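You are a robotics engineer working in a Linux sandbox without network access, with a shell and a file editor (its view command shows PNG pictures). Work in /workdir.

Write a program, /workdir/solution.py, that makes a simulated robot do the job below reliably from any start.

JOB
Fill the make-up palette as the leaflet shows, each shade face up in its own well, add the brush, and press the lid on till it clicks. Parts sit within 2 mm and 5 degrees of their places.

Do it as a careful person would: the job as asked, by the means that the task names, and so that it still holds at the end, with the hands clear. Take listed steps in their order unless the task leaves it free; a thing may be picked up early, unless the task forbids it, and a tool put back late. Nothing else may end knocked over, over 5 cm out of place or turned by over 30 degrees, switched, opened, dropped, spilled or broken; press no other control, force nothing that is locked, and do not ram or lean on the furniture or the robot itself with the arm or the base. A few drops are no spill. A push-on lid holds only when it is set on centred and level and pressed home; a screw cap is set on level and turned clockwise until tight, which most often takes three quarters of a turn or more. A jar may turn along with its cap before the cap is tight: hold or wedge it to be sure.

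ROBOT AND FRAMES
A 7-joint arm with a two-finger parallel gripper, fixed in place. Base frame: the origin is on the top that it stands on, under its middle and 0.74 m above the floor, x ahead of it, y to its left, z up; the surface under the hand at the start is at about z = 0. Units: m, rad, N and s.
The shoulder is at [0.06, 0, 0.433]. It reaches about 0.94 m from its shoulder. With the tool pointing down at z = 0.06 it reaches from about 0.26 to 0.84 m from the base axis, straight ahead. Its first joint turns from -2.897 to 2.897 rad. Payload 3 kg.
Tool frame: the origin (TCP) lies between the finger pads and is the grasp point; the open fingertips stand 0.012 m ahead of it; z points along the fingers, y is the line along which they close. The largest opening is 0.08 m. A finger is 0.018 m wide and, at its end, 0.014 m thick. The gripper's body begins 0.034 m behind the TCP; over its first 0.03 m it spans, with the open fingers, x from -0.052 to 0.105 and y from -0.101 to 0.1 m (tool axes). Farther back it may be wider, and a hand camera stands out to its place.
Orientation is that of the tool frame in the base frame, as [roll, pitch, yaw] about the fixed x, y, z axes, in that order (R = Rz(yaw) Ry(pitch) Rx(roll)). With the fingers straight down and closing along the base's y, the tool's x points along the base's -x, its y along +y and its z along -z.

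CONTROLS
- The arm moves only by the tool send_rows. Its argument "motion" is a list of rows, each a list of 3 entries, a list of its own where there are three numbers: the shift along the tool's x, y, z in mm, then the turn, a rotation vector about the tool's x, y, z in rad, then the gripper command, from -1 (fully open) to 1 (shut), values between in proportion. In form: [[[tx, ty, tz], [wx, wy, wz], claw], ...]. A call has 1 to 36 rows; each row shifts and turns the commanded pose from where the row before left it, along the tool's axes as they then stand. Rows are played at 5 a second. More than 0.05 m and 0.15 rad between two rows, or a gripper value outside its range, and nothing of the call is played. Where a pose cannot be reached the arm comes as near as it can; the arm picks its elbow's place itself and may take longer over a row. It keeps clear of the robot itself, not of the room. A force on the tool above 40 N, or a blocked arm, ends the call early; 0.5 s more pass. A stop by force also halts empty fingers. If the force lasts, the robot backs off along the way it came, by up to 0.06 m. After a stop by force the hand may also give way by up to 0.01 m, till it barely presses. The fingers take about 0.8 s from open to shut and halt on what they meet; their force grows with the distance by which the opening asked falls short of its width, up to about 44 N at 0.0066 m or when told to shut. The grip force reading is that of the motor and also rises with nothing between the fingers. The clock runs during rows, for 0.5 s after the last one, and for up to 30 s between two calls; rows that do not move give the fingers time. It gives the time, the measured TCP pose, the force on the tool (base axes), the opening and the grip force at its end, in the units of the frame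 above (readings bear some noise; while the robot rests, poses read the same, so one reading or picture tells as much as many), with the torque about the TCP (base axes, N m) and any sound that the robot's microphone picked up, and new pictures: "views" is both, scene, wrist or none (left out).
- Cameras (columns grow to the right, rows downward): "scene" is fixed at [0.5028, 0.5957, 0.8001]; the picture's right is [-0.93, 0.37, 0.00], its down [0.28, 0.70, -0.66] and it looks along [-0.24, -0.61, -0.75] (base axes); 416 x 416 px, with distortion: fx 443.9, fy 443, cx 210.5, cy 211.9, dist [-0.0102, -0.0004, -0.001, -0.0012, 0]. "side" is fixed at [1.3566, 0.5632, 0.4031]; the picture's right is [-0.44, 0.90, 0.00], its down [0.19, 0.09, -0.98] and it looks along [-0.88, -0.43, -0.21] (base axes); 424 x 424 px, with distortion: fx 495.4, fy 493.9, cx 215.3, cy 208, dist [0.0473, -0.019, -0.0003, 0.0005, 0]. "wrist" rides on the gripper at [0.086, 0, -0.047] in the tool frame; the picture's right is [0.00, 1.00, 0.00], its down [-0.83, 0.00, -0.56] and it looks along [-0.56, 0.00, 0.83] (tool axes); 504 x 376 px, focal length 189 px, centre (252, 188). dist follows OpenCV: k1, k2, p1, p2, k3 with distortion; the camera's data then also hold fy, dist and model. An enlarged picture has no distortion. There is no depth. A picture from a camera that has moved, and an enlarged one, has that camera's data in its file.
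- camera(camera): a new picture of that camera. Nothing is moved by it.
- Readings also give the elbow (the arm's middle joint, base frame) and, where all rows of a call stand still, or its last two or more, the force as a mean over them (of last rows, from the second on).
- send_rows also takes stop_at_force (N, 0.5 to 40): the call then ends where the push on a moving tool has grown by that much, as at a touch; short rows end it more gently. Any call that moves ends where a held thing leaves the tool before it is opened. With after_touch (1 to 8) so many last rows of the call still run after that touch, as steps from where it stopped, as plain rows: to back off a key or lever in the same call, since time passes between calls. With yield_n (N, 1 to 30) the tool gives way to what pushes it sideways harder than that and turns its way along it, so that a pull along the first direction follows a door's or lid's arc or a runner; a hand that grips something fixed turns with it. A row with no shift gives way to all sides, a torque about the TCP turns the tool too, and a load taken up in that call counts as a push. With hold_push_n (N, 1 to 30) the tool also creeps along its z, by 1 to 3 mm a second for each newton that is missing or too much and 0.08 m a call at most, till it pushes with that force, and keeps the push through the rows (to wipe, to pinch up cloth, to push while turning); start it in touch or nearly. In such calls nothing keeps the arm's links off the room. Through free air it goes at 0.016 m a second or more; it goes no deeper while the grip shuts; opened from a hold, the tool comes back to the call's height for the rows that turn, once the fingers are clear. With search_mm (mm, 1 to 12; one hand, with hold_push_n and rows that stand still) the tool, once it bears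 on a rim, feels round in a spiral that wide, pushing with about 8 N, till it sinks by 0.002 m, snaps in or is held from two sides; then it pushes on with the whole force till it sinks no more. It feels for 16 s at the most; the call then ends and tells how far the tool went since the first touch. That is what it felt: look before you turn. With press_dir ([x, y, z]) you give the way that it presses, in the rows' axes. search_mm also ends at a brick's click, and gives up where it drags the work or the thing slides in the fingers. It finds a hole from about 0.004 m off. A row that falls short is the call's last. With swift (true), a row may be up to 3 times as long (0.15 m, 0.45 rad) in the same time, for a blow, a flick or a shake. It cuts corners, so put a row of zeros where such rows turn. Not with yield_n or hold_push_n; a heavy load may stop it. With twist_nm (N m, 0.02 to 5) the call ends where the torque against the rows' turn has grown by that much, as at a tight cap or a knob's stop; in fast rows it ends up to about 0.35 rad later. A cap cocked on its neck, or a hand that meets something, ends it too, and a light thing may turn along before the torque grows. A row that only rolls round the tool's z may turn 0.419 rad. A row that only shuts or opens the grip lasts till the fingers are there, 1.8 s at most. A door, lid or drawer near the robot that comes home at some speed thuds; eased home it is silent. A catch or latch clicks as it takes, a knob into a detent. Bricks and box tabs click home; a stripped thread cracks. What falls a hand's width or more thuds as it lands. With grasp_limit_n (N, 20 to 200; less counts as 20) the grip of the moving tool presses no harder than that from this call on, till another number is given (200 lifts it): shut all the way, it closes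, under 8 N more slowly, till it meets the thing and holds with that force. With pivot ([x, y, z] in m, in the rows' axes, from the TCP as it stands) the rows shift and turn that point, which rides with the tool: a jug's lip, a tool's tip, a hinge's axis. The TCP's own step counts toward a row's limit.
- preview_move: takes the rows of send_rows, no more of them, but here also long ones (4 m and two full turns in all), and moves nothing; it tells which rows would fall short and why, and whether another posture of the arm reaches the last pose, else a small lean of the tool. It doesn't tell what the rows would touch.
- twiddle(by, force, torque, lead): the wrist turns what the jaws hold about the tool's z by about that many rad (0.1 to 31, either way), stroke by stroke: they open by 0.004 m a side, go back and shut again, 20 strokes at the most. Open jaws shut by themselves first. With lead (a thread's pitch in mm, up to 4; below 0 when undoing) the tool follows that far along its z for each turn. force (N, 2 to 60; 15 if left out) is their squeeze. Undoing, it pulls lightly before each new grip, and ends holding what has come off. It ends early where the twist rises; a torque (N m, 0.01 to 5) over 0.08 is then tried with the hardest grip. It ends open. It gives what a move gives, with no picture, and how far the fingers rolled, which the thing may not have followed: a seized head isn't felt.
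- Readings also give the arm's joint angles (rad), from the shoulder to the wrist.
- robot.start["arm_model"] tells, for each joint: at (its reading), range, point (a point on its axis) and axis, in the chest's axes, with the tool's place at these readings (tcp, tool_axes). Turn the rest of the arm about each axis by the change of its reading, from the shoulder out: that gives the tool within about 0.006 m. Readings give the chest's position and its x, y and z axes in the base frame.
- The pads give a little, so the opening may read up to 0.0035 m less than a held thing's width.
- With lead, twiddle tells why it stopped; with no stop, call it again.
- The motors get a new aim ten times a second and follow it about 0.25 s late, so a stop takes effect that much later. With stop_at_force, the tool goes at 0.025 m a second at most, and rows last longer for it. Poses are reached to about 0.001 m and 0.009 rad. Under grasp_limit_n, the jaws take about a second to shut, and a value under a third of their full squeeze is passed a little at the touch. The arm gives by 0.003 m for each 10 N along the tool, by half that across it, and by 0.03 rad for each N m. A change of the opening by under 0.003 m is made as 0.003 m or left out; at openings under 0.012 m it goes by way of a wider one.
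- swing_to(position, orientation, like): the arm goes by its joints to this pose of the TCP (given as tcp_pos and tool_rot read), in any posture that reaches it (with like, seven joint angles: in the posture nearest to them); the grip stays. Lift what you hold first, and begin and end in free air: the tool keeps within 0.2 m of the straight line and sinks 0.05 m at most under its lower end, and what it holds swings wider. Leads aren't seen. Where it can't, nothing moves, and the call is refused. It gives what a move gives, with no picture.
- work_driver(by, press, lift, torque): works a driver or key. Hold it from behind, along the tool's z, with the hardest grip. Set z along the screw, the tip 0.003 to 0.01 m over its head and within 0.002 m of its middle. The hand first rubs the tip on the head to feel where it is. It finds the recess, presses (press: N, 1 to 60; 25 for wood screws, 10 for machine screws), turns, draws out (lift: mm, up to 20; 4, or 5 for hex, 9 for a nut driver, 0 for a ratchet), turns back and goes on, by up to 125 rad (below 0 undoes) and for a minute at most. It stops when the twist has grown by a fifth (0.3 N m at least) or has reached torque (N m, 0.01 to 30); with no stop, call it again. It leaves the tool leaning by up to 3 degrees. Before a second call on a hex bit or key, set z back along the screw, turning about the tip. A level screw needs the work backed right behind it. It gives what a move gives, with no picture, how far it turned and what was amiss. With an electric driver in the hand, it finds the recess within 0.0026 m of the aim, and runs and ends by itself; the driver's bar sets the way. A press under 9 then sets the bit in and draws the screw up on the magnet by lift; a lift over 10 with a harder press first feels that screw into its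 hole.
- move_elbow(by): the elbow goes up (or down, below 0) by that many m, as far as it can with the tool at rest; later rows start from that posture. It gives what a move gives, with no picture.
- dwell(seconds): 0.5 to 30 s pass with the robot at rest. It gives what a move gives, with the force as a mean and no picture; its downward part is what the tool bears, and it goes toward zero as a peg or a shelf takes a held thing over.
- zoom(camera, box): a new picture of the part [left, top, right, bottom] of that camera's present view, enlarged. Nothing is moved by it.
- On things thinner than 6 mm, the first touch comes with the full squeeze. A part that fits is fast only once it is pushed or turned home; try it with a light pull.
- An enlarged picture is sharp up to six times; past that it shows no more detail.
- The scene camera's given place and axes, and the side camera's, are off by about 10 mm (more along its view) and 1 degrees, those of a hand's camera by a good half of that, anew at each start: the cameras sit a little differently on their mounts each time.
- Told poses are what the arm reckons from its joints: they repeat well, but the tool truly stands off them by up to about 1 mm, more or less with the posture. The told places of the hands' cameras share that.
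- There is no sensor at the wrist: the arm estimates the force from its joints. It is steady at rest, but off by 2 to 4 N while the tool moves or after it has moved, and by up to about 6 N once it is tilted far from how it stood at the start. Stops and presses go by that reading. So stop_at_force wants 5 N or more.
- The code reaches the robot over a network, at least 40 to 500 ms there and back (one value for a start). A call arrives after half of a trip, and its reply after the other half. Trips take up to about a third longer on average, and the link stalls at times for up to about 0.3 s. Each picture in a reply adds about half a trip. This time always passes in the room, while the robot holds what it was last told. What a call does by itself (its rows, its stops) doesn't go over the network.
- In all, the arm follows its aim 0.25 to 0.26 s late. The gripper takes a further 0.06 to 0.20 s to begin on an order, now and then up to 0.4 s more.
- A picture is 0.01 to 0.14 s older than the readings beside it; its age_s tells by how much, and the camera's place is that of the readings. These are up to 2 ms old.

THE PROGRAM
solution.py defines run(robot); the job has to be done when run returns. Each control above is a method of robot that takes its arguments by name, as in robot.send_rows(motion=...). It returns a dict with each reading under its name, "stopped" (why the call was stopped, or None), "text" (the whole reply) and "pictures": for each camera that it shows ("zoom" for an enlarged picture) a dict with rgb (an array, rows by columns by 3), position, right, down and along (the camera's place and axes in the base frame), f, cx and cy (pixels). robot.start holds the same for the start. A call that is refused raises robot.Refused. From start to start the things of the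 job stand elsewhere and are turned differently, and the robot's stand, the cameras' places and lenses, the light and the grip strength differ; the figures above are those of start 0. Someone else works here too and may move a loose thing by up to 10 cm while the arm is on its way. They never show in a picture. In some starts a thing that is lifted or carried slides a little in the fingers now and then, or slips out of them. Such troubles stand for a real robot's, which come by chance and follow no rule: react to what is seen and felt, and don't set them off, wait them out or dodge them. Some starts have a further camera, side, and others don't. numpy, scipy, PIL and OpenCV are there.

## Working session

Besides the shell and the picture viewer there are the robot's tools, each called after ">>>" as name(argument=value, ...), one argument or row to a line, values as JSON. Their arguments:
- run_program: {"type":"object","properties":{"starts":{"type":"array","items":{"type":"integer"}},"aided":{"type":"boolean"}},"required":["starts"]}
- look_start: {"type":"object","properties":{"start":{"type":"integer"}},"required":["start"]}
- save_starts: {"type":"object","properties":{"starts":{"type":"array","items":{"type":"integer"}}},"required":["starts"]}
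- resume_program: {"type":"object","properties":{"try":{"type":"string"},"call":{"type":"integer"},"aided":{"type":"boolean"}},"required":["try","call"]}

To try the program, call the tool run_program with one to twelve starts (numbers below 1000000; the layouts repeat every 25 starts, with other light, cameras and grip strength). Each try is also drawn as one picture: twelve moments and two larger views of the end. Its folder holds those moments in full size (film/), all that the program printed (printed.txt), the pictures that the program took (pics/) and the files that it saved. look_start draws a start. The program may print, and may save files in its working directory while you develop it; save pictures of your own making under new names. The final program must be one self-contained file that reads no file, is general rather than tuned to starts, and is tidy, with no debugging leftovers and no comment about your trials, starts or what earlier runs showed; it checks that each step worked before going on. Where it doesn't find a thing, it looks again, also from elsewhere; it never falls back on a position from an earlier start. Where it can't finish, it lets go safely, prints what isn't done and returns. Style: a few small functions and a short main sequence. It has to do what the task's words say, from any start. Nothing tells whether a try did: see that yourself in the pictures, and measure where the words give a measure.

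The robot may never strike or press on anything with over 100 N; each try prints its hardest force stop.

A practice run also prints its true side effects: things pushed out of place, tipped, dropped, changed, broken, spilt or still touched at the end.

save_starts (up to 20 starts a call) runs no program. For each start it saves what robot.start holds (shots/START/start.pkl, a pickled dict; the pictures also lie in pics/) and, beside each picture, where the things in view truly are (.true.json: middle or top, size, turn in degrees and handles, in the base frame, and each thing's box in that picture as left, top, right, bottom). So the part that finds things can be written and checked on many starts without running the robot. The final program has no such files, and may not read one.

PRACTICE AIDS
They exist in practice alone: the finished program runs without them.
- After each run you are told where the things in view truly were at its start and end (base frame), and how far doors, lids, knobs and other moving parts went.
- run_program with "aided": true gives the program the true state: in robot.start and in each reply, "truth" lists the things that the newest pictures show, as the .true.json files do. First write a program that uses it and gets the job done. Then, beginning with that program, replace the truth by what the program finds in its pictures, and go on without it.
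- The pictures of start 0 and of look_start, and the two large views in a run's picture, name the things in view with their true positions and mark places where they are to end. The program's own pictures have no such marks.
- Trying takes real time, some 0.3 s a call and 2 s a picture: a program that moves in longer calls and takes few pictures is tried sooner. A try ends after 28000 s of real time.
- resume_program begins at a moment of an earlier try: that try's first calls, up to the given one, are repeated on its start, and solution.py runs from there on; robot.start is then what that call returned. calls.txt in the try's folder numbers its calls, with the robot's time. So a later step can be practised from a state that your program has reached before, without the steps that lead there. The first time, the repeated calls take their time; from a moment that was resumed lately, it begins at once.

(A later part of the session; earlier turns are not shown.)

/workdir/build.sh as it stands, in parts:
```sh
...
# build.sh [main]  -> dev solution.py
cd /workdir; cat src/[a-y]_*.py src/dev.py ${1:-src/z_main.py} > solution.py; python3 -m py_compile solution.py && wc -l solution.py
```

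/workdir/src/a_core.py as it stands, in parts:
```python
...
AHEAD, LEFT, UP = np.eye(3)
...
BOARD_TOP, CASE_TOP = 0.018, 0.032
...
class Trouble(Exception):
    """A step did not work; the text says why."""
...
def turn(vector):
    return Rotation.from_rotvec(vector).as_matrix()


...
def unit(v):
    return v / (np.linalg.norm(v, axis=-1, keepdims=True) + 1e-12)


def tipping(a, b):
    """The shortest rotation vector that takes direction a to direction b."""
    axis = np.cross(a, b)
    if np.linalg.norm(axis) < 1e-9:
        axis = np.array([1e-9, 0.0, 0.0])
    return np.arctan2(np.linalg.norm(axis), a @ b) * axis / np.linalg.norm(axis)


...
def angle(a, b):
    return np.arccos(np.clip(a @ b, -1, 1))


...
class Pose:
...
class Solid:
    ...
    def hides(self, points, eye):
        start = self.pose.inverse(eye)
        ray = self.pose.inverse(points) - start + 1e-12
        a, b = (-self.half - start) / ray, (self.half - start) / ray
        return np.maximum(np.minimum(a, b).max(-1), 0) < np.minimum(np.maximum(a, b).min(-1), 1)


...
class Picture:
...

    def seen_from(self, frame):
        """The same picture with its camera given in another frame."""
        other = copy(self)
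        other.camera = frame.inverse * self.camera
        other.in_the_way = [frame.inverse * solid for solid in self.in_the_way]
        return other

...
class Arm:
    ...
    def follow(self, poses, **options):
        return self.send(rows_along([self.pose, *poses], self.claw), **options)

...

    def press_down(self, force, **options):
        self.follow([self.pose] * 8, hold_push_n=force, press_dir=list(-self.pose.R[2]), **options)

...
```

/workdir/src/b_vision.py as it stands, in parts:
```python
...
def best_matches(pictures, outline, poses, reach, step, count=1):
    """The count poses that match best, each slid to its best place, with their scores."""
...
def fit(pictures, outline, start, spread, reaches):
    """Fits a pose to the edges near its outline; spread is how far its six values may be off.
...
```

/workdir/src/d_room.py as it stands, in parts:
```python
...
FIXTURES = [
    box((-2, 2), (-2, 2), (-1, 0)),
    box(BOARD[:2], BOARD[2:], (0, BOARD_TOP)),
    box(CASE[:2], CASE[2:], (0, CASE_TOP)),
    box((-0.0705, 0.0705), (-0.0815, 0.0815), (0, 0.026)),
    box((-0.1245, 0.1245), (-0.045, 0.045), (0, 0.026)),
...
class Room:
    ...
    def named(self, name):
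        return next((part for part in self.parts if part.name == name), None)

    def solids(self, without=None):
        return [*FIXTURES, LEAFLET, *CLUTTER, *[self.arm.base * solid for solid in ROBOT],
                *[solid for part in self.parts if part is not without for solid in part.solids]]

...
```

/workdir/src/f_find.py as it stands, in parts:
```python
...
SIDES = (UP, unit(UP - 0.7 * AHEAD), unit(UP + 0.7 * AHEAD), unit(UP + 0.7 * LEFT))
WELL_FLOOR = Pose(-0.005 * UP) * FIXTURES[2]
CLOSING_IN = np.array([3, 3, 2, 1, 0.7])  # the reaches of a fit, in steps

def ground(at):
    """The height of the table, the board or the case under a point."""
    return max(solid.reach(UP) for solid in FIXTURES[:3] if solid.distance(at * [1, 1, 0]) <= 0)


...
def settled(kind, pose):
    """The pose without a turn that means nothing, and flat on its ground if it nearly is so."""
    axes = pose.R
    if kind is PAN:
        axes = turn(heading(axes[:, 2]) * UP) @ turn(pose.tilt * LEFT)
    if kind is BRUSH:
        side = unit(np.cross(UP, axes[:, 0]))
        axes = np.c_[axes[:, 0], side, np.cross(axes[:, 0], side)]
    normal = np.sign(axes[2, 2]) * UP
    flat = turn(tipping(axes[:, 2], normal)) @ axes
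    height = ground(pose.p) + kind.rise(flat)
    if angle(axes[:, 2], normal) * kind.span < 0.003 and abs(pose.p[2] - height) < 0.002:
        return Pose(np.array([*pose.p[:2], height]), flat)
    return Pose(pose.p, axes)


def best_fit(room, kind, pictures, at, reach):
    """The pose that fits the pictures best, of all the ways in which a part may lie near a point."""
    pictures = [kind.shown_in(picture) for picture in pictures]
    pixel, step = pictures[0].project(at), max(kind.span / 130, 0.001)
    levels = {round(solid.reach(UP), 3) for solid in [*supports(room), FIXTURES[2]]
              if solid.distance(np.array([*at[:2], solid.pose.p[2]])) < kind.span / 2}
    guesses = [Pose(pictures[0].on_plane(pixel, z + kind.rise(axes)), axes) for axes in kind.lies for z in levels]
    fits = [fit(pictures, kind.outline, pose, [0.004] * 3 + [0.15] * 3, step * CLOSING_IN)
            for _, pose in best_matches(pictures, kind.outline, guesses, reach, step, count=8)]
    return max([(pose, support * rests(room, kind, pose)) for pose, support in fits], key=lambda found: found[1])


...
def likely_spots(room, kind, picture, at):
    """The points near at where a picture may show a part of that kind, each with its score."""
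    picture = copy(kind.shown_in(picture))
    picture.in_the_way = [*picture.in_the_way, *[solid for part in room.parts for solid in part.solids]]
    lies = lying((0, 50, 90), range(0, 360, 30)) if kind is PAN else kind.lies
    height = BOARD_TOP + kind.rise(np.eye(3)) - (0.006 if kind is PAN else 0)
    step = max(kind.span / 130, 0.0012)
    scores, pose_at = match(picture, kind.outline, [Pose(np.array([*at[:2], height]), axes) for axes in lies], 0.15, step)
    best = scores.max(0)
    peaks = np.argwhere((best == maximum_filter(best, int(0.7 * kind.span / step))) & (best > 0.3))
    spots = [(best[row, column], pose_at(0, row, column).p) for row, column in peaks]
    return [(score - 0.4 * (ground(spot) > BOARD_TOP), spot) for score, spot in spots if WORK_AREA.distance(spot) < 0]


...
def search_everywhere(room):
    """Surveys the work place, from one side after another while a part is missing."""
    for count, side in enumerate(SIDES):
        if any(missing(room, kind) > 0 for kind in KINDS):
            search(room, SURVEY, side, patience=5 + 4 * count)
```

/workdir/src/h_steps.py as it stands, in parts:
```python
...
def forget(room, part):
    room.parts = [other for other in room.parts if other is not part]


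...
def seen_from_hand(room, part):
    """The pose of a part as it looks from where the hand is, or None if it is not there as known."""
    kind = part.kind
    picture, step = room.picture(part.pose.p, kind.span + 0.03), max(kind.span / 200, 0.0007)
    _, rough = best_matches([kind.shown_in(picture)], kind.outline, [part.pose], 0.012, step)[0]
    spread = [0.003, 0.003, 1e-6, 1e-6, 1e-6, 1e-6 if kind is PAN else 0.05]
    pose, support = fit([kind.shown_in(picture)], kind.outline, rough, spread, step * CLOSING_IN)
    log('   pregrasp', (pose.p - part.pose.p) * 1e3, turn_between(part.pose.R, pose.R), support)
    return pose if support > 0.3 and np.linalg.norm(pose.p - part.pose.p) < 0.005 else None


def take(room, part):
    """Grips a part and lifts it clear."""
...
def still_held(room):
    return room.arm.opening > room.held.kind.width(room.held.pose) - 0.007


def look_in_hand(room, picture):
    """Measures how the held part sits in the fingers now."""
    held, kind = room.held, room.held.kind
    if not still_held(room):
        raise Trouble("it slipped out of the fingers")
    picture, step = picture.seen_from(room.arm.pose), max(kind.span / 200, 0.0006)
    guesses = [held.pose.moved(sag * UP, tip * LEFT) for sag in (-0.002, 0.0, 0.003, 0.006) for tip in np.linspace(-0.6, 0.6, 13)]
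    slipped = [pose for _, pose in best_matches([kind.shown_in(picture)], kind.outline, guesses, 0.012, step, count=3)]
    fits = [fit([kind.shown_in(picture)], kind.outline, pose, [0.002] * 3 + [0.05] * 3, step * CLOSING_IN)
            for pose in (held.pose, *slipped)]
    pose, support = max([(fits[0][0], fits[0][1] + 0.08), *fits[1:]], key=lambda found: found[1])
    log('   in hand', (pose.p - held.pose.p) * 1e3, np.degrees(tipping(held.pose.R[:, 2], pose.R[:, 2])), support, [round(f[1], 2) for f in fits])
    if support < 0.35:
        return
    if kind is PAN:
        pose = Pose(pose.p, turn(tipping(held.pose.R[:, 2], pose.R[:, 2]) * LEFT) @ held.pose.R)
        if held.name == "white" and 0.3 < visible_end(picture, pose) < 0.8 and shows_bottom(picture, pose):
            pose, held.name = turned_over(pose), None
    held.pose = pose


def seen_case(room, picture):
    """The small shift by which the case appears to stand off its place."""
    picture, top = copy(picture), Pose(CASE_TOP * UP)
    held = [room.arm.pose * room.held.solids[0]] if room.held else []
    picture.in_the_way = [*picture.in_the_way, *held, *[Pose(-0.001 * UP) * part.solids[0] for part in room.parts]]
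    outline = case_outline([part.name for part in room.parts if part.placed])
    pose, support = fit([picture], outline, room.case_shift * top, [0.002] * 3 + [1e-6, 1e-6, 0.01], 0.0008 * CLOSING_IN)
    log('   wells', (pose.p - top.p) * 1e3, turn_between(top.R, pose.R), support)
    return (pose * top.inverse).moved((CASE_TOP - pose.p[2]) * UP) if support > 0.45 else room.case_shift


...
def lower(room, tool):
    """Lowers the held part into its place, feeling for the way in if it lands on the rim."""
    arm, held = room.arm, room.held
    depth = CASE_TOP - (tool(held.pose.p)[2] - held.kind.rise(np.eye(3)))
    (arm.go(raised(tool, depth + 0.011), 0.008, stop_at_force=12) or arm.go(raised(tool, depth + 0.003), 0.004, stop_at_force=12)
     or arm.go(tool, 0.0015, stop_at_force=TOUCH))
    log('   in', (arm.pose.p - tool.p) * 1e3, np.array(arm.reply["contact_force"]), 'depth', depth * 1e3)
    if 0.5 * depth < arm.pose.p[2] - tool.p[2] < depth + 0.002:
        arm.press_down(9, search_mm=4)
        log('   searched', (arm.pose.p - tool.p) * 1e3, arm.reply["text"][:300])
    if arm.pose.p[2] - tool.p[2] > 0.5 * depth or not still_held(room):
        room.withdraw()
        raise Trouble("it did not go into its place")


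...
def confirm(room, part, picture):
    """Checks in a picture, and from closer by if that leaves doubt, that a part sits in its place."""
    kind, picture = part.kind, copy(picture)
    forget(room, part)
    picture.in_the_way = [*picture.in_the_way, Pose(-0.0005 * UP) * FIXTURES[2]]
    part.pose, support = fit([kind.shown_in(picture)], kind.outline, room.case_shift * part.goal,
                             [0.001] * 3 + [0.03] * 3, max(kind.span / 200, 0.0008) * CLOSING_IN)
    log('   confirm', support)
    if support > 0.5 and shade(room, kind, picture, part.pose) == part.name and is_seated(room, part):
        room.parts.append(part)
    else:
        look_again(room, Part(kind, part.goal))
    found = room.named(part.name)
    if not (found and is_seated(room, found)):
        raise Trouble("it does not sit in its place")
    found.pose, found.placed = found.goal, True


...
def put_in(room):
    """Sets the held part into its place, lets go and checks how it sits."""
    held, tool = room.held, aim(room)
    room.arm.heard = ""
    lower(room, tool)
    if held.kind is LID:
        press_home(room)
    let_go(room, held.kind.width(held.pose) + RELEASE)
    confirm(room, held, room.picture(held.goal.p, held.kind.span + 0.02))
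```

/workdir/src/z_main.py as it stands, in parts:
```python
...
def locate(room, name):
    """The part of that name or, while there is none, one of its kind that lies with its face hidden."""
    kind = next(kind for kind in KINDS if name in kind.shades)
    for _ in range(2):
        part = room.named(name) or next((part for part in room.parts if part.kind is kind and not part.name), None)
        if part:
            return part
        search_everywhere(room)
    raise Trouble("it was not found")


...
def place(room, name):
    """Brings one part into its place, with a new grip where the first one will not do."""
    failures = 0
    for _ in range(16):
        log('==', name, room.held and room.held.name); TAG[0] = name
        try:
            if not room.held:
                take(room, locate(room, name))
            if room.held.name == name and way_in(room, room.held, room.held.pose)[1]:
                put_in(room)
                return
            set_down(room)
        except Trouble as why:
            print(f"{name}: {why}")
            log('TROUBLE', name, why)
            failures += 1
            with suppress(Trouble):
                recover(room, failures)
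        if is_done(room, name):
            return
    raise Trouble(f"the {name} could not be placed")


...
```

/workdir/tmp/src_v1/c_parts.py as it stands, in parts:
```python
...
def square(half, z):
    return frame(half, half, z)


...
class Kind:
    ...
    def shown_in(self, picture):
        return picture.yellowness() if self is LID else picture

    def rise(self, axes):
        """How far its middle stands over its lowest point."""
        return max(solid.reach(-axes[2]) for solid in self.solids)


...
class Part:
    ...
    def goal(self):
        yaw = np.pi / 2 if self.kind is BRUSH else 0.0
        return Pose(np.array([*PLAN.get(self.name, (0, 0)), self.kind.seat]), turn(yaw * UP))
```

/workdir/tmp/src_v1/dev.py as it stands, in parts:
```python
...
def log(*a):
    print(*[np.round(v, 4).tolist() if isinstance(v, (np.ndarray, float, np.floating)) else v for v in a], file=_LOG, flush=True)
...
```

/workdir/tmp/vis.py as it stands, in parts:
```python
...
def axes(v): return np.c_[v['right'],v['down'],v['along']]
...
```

View /workdir/tmp/m.png

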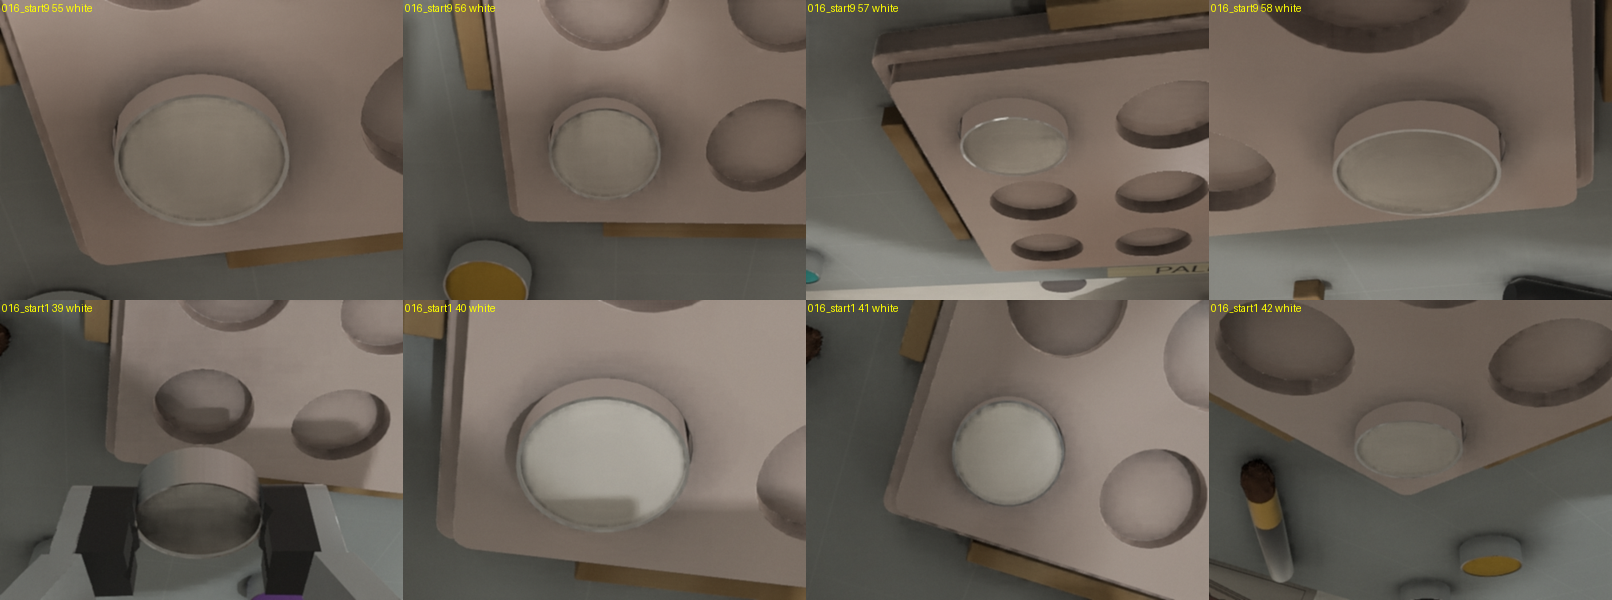

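```bash
cd /workdir; cp -r src tmp/src_v2; python3 - <<'E'
import re
def sub(f,a,b,n=1):
    s=open(f).read(); assert s.count(a)>=1,(f,a); open(f,'w').write(s.replace(a,b) if n==0 else s.replace(a,b,n))
A='src/a_core.py'
sub(A,"""        return np.maximum(np.minimum(a, b).max(-1), 0) < np.minimum(np.maximum(a, b).min(-1), 1)
""","""        enters, leaves = np.minimum(a, b).max(-1), np.maximum(a, b).min(-1)
        return (enters > 0) & (enters < np.minimum(leaves, 1))
""")
sub(A,'''    def seen_from(self, frame):''','''    def behind(self, *solids):
        """The same picture with more things in the way."""
        other = copy(self)
        other.in_the_way = [*self.in_the_way, *solids]
        return other

    def weighed(self, known, seen, spread):
        """Weighs a point as known, to within spread, against the point as seen, with little sense of depth."""
        ray, prior = unit(known - self.camera.p), np.diag(np.square(spread))
        noise = 0.0002 ** 2 * np.eye(3) + 0.002 ** 2 * np.outer(ray, ray)
        return known + prior @ np.linalg.solve(prior + noise, seen - known)

    def seen_from(self, frame):''')
sub(A,'''    def press_down(self, force, **options):
        self.follow([self.pose] * 8, hold_push_n=force, press_dir=list(-self.pose.R[2]), **options)''','''    def press_down(self, force):
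        self.follow([self.pose] * 8, hold_push_n=force, press_dir=list(-self.pose.R[2]))''')
F='src/f_find.py'
sub(F,"WELL_FLOOR = Pose(-0.005 * UP) * FIXTURES[2]\n","WELL_FLOOR, WELL_RIMS = (Pose(-depth * UP) * FIXTURES[2] for depth in (0.005, 0.0005))\n")
sub(F,'''    normal = np.sign(axes[2, 2]) * UP
    flat = turn(tipping(axes[:, 2], normal)) @ axes
    height = ground(pose.p) + kind.rise(flat)
    if angle(axes[:, 2], normal) * kind.span < 0.003 and abs(pose.p[2] - height) < 0.002:''','''    flat = turn(tipping(axes[:, 2], UP)) @ axes
    height = ground(pose.p) + kind.rise(flat)
    if angle(axes[:, 2], UP) * kind.span < 0.003 and abs(pose.p[2] - height) < 0.002:''')
sub(F,'''    fits = [fit(pictures, kind.outline, pose, [0.004] * 3 + [0.15] * 3, step * CLOSING_IN)
            for _, pose in best_matches(pictures, kind.outline, guesses, reach, step, count=8)]''','''    over_rims = [picture.behind(WELL_RIMS) for picture in pictures]
    fits = [fit(over_rims, kind.outline, pose, [0.004] * 3 + [0.15] * 3, step * CLOSING_IN)
            for _, pose in best_matches(pictures, kind.outline, guesses, reach, step, count=8)]''')
sub(F,'''    picture = copy(kind.shown_in(picture))
    picture.in_the_way = [*picture.in_the_way, *[solid for part in room.parts for solid in part.solids]]
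''','''    picture = kind.shown_in(picture).behind(*[solid for part in room.parts for solid in part.solids])
''')
H='src/h_steps.py'
sub(H,'''    picture, step = room.picture(part.pose.p, kind.span + 0.03), max(kind.span / 200, 0.0007)
    _, rough = best_matches([kind.shown_in(picture)], kind.outline, [part.pose], 0.012, step)[0]''','''    picture, step = kind.shown_in(room.picture(part.pose.p, kind.span + 0.05)), max(kind.span / 200, 0.0007)
    _, rough = best_matches([picture], kind.outline, [part.pose], 0.012, step)[0]''')
sub(H,"pose, support = fit([kind.shown_in(picture)], kind.outline, rough, spread, step * CLOSING_IN)","pose, support = fit([picture.behind(WELL_RIMS)], kind.outline, rough, spread, step * CLOSING_IN)")
sub(H,'''    held.pose = pose

''','''    slide = np.linalg.norm(picture.weighed(held.pose.p, pose.p, [0.0005] * 3) - held.pose.p)
    held.pose = Pose(picture.weighed(held.pose.p, pose.p, 0.0003 + slide * np.array([0.5, 0.5, 1])), pose.R)
    log('      hold', held.pose.p * 1e3, 'slide', slide * 1e3)

''')
sub(H,'''    picture, top = copy(picture), Pose(CASE_TOP * UP)
    held = [room.arm.pose * room.held.solids[0]] if room.held else []
    picture.in_the_way = [*picture.in_the_way, *held, *[Pose(-0.001 * UP) * part.solids[0] for part in room.parts]]
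''','''    top, held = Pose(CASE_TOP * UP), [room.arm.pose * room.held.solids[0]] if room.held else []
    picture = picture.behind(*held, *[Pose(-0.001 * UP) * part.solids[0] for part in room.parts])
''')
sub(H,'''    """Lowers the held part into its place, feeling for the way in if it lands on the rim."""''','''    """Lowers the held part into its place, ever more slowly."""''')
sub(H,'''    if 0.5 * depth < arm.pose.p[2] - tool.p[2] < depth + 0.002:
        arm.press_down(9, search_mm=4)
        log('   searched', (arm.pose.p - tool.p) * 1e3, arm.reply["text"][:300])
    if arm.pose.p[2] - tool.p[2] > 0.5 * depth or not still_held(room):''','''    if arm.pose.p[2] - tool.p[2] > max(0.5 * depth, 0.0015) or not still_held(room):''')
sub(H,'''    kind, picture = part.kind, copy(picture)
    forget(room, part)
    picture.in_the_way = [*picture.in_the_way, Pose(-0.0005 * UP) * FIXTURES[2]]
    part.pose, support = fit([kind.shown_in(picture)], kind.outline, room.case_shift * part.goal,
                             [0.001] * 3 + [0.03] * 3, max(kind.span / 200, 0.0008) * CLOSING_IN)
''','''    kind, goal, picture = part.kind, room.case_shift * part.goal, picture.behind(WELL_RIMS)
    forget(room, part)
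    pose, support = fit([kind.shown_in(picture)], kind.outline, goal, [0.001] * 3 + [0.03] * 3,
                        max(kind.span / 200, 0.0008) * CLOSING_IN)
    part.pose = Pose(picture.weighed(goal.p, pose.p, [0.001] * 3), pose.R)
''')
sub(H,"room.picture(held.goal.p, held.kind.span + 0.02))","room.picture(held.goal.p, max(held.kind.span + 0.02, 0.11)))")
Z='src/z_main.py'
sub(Z,'''    for _ in range(2):
        part = room.named(name) or next((part for part in room.parts if part.kind is kind and not part.name), None)
        if part:
            return part
        search_everywhere(room)
    raise Trouble("it was not found")
''','''    return room.named(name) or next((part for part in room.parts if part.kind is kind and not part.name), None)
''')
sub(Z,'''        try:
            if not room.held:
                take(room, locate(room, name))
''','''        if not (room.held or locate(room, name)):
            search_everywhere(room)
            if not locate(room, name):
                raise Trouble(f"the {name} was not found")
        try:
            if not room.held:
                take(room, locate(room, name))
''')
E
./build.sh; cat > tmp/lg.sh <<'E'
#!/bin/bash
# lg.sh run -> the notable lines
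for d in runs/$1*; do echo "#### $d $(tail -400 $d/log.txt | grep '\[pic' | tail -1)"; grep -n "TROUBLE\| ! \|^ *down" $d/log.txt | cut -c1-130; done
E
chmod +x tmp/lg.sh
```

```text
1552 solution.py
```

>>> run_program(
  starts=[1,0,2,4],
)

```text
start 1: the program crashed; ended at 848 s after 632 calls; force stops 0; side effects: sh lid is still touched; picture: runs/017_start1/film.png
truly, at the start (base frame, m): white eyeshadow pan middle [0.664, -0.118, 0.006], turned 66.0 degrees; gold eyeshadow pan middle [0.601, -0.357, 0.024], turned 55.0 degrees; orange eyeshadow pan middle [0.494, -0.151, 0.024], turned 6.0 degrees; pink eyeshadow pan middle [0.729, -0.422, 0.024], turned -152.0 degrees; purple eyeshadow pan middle [0.611, -0.25, 0.024], turned 106.0 degrees; brown eyeshadow pan middle [0.575, -0.123, 0.014], turned -46.0 degrees; teal eyeshadow pan middle [0.467, -0.097, 0.006], turned -145.0 degrees; blue eyeshadow pan middle [0.694, -0.259, 0.024], turned 98.0 degrees; black eyeshadow pan middle [0.632, -0.423, 0.024], turned 159.0 degrees; berry blusher pan middle [0.13, -0.191, 0.023], turned 178.0 degrees; peach blusher pan middle [0.21, -0.191, 0.023], turned -179.0 degrees; small eyeshadow brush middle [0.509, -0.411, 0.024], turned 133.0 degrees; clear palette lid middle [0.157, -0.396, 0.036], turned 180.0 degrees; empty palette case middle [0.4, -0.266, 0.025], turned 180.0 degrees; palette work board middle [0.4, -0.306, 0.013], turned 180.0 degrees; palette leaflet middle [0.4, -0.591, 0.133], turned 180.0 degrees
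truly, at the end (base frame, m): white eyeshadow pan middle [0.484, -0.31, 0.033], turned -10.0 degrees; gold eyeshadow pan middle [0.441, -0.31, 0.033], turned 50.0 degrees; orange eyeshadow pan middle [0.397, -0.31, 0.033], turned -22.0 degrees; pink eyeshadow pan middle [0.484, -0.266, 0.033], turned -97.0 degrees; purple eyeshadow pan middle [0.441, -0.266, 0.033], turned 124.0 degrees; brown eyeshadow pan middle [0.397, -0.266, 0.033], turned -104.0 degrees; teal eyeshadow pan middle [0.485, -0.223, 0.033], turned -147.0 degrees; blue eyeshadow pan middle [0.44, -0.221, 0.033], turned 114.0 degrees; black eyeshadow pan middle [0.397, -0.222, 0.033], turned -172.0 degrees; berry blusher pan middle [0.344, -0.299, 0.032], turned -90.0 degrees; peach blusher pan middle [0.344, -0.233, 0.032], turned 180.0 degrees; small eyeshadow brush middle [0.303, -0.266, 0.033], turned -90.0 degrees; clear palette lid middle [0.4, -0.265, 0.047], turned 180.0 degrees; empty palette case middle [0.399, -0.266, 0.025], turned 180.0 degrees; palette work board middle [0.4, -0.306, 0.013], turned 180.0 degrees; palette leaflet middle [0.4, -0.591, 0.133], turned 180.0 degrees
orange: it did not go into its place
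brush: there was no way to its place
brush: it did not go into its place
lid: it did not go into its place
Traceback (most recent call last):
  File "solution.py", line 1547, in run
    place(room, "lid")
    ~~~~~^^^^^^^^^^^^^
  File "solution.py", line 1504, in place
    put_in(room)
    ~~~~~~^^^^^^
  File "solution.py", line 1433, in put_in
    press_home(room)
    ~~~~~~~~~~^^^^^^
  File "solution.py", line 1419, in press_home
    room.arm.press_down(force)
    ~~~~~~~~~~~~~~~~~~~^^^^^^^
  File "solution.py", line 321, in press_down
    self.follow([self.pose] * 8, hold_push_n=force, press_dir=list(-self.pose.R[2]))
    ~~~~~~~~~~~^^^^^^^^^^^^^^^^^^^^^^^^^^^^^^^^^^^^^^^^^^^^^^^^^^^^^^^^^^^^^^^^^^^^^
  File "solution.py", line 311, in follow
    return self.send(rows_along([self.pose, *poses], self.claw), **options)
           ~~~~~~~~~^^^^^^^^^^^^^^^^^^^^^^^^^^^^^^^^^^^^^^^^^^^^^^^^^^^^^^^
  File "solution.py", line 303, in send
    self.reply = self.robot.send_rows(motion=rows[first:first + 36], **options)
                 ~~~~~~~~~~~~~~~~~~~~^^^^^^^^^^^^^^^^^^^^^^^^^^^^^^^^^^^^^^^^^^
Refused: 32 is not a number from 1 to 30

start 0: the program ran to its end; ended at 788 s after 436 calls; force stops 0; side effects: none; picture: runs/017_start0/film.png
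truly, at the start (base frame, m): white eyeshadow pan middle [0.447, 0.25, 0.024], turned 131.0 degrees; gold eyeshadow pan middle [0.485, -0.027, 0.024], turned 139.0 degrees; orange eyeshadow pan middle [0.256, 0.12, 0.006], turned -126.0 degrees; pink eyeshadow pan middle [0.501, 0.115, 0.024], turned 178.0 degrees; purple eyeshadow pan middle [0.398, 0.224, 0.014], turned -144.0 degrees; brown eyeshadow pan middle [0.21, 0.052, 0.006], turned -156.0 degrees; teal eyeshadow pan middle [0.452, 0.176, 0.024], turned -177.0 degrees; blue eyeshadow pan middle [0.532, 0.182, 0.024], turned 114.0 degrees; black eyeshadow pan middle [0.567, 0.007, 0.024], turned -105.0 degrees; berry blusher pan middle [0.05, -0.22, 0.023], turned -137.0 degrees; peach blusher pan middle [0.107, -0.163, 0.023], turned -134.0 degrees; small eyeshadow brush middle [0.447, -0.168, 0.024], turned -128.0 degrees; clear palette lid middle [0.214, -0.346, 0.036], turned -135.0 degrees; palette leaflet middle [0.524, -0.311, 0.133], turned -135.0 degrees; palette work board middle [0.322, -0.11, 0.013], turned -135.0 degrees; empty palette case middle [0.294, -0.082, 0.025], turned -135.0 degrees
truly, at the end (base frame, m): white eyeshadow pan middle [0.384, -0.053, 0.033], turned 86.0 degrees; gold eyeshadow pan middle [0.353, -0.084, 0.033], turned 119.0 degrees; orange eyeshadow pan middle [0.322, -0.115, 0.033], turned 114.0 degrees; pink eyeshadow pan middle [0.354, -0.022, 0.033], turned 119.0 degrees; purple eyeshadow pan middle [0.322, -0.053, 0.033], turned 115.0 degrees; brown eyeshadow pan middle [0.291, -0.083, 0.033], turned 123.0 degrees; teal eyeshadow pan middle [0.322, 0.009, 0.033], turned -161.0 degrees; blue eyeshadow pan middle [0.291, -0.022, 0.033], turned 41.0 degrees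; black eyeshadow pan middle [0.261, -0.053, 0.033], turned -168.0 degrees; berry blusher pan middle [0.278, -0.145, 0.032], turned -45.0 degrees; peach blusher pan middle [0.231, -0.098, 0.032], turned -136.0 degrees; small eyeshadow brush middle [0.226, -0.152, 0.033], turned -45.0 degrees; clear palette lid middle [0.293, -0.082, 0.044], turned -135.0 degrees; empty palette case middle [0.293, -0.082, 0.025], turned -135.0 degrees; palette work board middle [0.322, -0.11, 0.013], turned -135.0 degrees; palette leaflet middle [0.524, -0.311, 0.133], turned -135.0 degrees
orange: it did not go into its place
purple: it was no longer where it had been seen
blue: it did not go into its place
The palette is filled and its lid has clicked on.

start 2: the program ran to its end; ended at 457 s after 318 calls; force stops 1, the hardest at 40 N; side effects: none; picture: runs/017_start2/film.png
truly, at the start (base frame, m): white eyeshadow pan middle [0.212, 0.372, 0.024], turned -78.0 degrees; gold eyeshadow pan middle [0.384, 0.407, 0.024], turned 127.0 degrees; orange eyeshadow pan middle [0.114, 0.31, 0.006], turned 12.0 degrees; pink eyeshadow pan middle [0.334, 0.465, 0.024], turned 37.0 degrees; purple eyeshadow pan middle [0.089, 0.436, 0.006], turned 90.0 degrees; brown eyeshadow pan middle [0.206, 0.576, 0.014], turned 174.0 degrees; teal eyeshadow pan middle [0.126, 0.536, 0.015], turned -142.0 degrees; blue eyeshadow pan middle [0.271, 0.362, 0.024], turned 55.0 degrees; black eyeshadow pan middle [0.337, 0.574, 0.015], turned -132.0 degrees; berry blusher pan middle [0.271, -0.157, 0.023], turned -66.0 degrees; peach blusher pan middle [0.191, 0.01, 0.023], turned -89.0 degrees; small eyeshadow brush middle [0.451, 0.308, 0.024], turned 106.0 degrees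; clear palette lid middle [0.396, -0.043, 0.036], turned -90.0 degrees; palette leaflet middle [0.591, 0.2, 0.133], turned -90.0 degrees; palette work board middle [0.306, 0.2, 0.013], turned -90.0 degrees; empty palette case middle [0.266, 0.2, 0.025], turned -90.0 degrees
truly, at the end (base frame, m): white eyeshadow pan middle [0.31, 0.284, 0.033], turned -101.0 degrees; gold eyeshadow pan middle [0.309, 0.24, 0.033], turned 121.0 degrees; orange eyeshadow pan middle [0.309, 0.196, 0.033], turned -50.0 degrees; pink eyeshadow pan middle [0.266, 0.284, 0.033], turned 59.0 degrees; purple eyeshadow pan middle [0.265, 0.24, 0.033], turned 90.0 degrees; brown eyeshadow pan middle [0.265, 0.196, 0.033], turned -158.0 degrees; teal eyeshadow pan middle [0.221, 0.284, 0.033], turned -174.0 degrees; blue eyeshadow pan middle [0.222, 0.241, 0.033], turned 0.0 degrees; black eyeshadow pan middle [0.22, 0.196, 0.035], turned -59.0 degrees; berry blusher pan middle [0.271, -0.157, 0.023], turned -66.0 degrees; peach blusher pan middle [0.191, 0.01, 0.023], turned -89.0 degrees; small eyeshadow brush middle [0.45, 0.308, 0.024], turned 106.0 degrees; clear palette lid middle [0.396, -0.043, 0.036], turned -90.0 degrees; empty palette case middle [0.266, 0.199, 0.025], turned -90.0 degrees; palette work board middle [0.306, 0.2, 0.013], turned -90.0 degrees; palette leaflet middle [0.591, 0.2, 0.133], turned -90.0 degrees
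orange: the grip was out of reach
orange: the grip was out of reach
orange: the grip was out of reach
orange: the grip was out of reach
orange: the grip was out of reach
orange: the grip was out of reach
orange: the grip was out of reach
teal: the grip was out of reach
black: it does not sit in its place
black: the hand met something on its way down
black: no grip is free
black: no grip is free
black: no grip is free
black: no grip is free
black: no grip is free
black: no grip is free
black: no grip is free
black: no grip is free
black: no grip is free
black: no grip is free
black: no grip is free
black: no grip is free
black: no grip is free
black: no grip is free
Stopped, because the black could not be placed.
Not done: black, berry, peach, brush, lid.

start 4: the program ran to its end; ended at 920 s after 546 calls; force stops 0; side effects: none; picture: runs/017_start4/film.png
truly, at the start (base frame, m): white eyeshadow pan middle [0.47, -0.096, 0.006], turned 137.0 degrees; gold eyeshadow pan middle [0.553, -0.342, 0.024], turned -34.0 degrees; orange eyeshadow pan middle [0.625, -0.117, 0.006], turned -53.0 degrees; pink eyeshadow pan middle [0.745, -0.31, 0.024], turned -156.0 degrees; purple eyeshadow pan middle [0.581, -0.181, 0.024], turned -172.0 degrees; brown eyeshadow pan middle [0.774, -0.17, 0.015], turned -136.0 degrees; teal eyeshadow pan middle [0.696, -0.126, 0.015], turned -73.0 degrees; blue eyeshadow pan middle [0.395, -0.148, 0.024], turned -100.0 degrees; black eyeshadow pan middle [0.627, -0.363, 0.024], turned 9.0 degrees; berry blusher pan middle [0.13, -0.191, 0.023], turned 178.0 degrees; peach blusher pan middle [0.21, -0.191, 0.023], turned -179.0 degrees; small eyeshadow brush middle [0.5, -0.425, 0.024], turned -14.0 degrees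; clear palette lid middle [0.109, -0.346, 0.036], turned -164.0 degrees; palette leaflet middle [0.4, -0.591, 0.133], turned 180.0 degrees; empty palette case middle [0.4, -0.266, 0.025], turned 180.0 degrees; palette work board middle [0.4, -0.306, 0.013], turned 180.0 degrees
truly, at the end (base frame, m): white eyeshadow pan middle [0.486, -0.31, 0.033], turned 121.0 degrees; gold eyeshadow pan middle [0.442, -0.31, 0.033], turned -31.0 degrees; orange eyeshadow pan middle [0.397, -0.31, 0.033], turned -136.0 degrees; pink eyeshadow pan middle [0.485, -0.265, 0.033], turned -138.0 degrees; purple eyeshadow pan middle [0.441, -0.266, 0.033], turned -162.0 degrees; brown eyeshadow pan middle [0.397, -0.266, 0.033], turned 163.0 degrees; teal eyeshadow pan middle [0.486, -0.221, 0.033], turned -129.0 degrees; blue eyeshadow pan middle [0.441, -0.222, 0.033], turned -113.0 degrees; black eyeshadow pan middle [0.396, -0.222, 0.033], turned 41.0 degrees; berry blusher pan middle [0.345, -0.299, 0.032], turned -89.0 degrees; peach blusher pan middle [0.345, -0.234, 0.032], turned -90.0 degrees; small eyeshadow brush middle [0.304, -0.268, 0.033], turned -89.0 degrees; clear palette lid middle [0.4, -0.266, 0.044], turned -179.0 degrees; purple pyjama shorts middle [0.986, -0.24, 0.034], its own corners (two of the hem, then the upper outer ends) [[0.996, -0.194, 0.001], [0.867, -0.203, 0.001], [0.867, -0.308, 0.006], [1.016, -0.333, 0.002]], the middle of its top edge [0.91, -0.26, 0.001], 18% lying open; empty palette case middle [0.4, -0.266, 0.025], turned -180.0 degrees
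lid: it does not sit in its place
Stopped, because the lid was not found.
Not done: lid.
```

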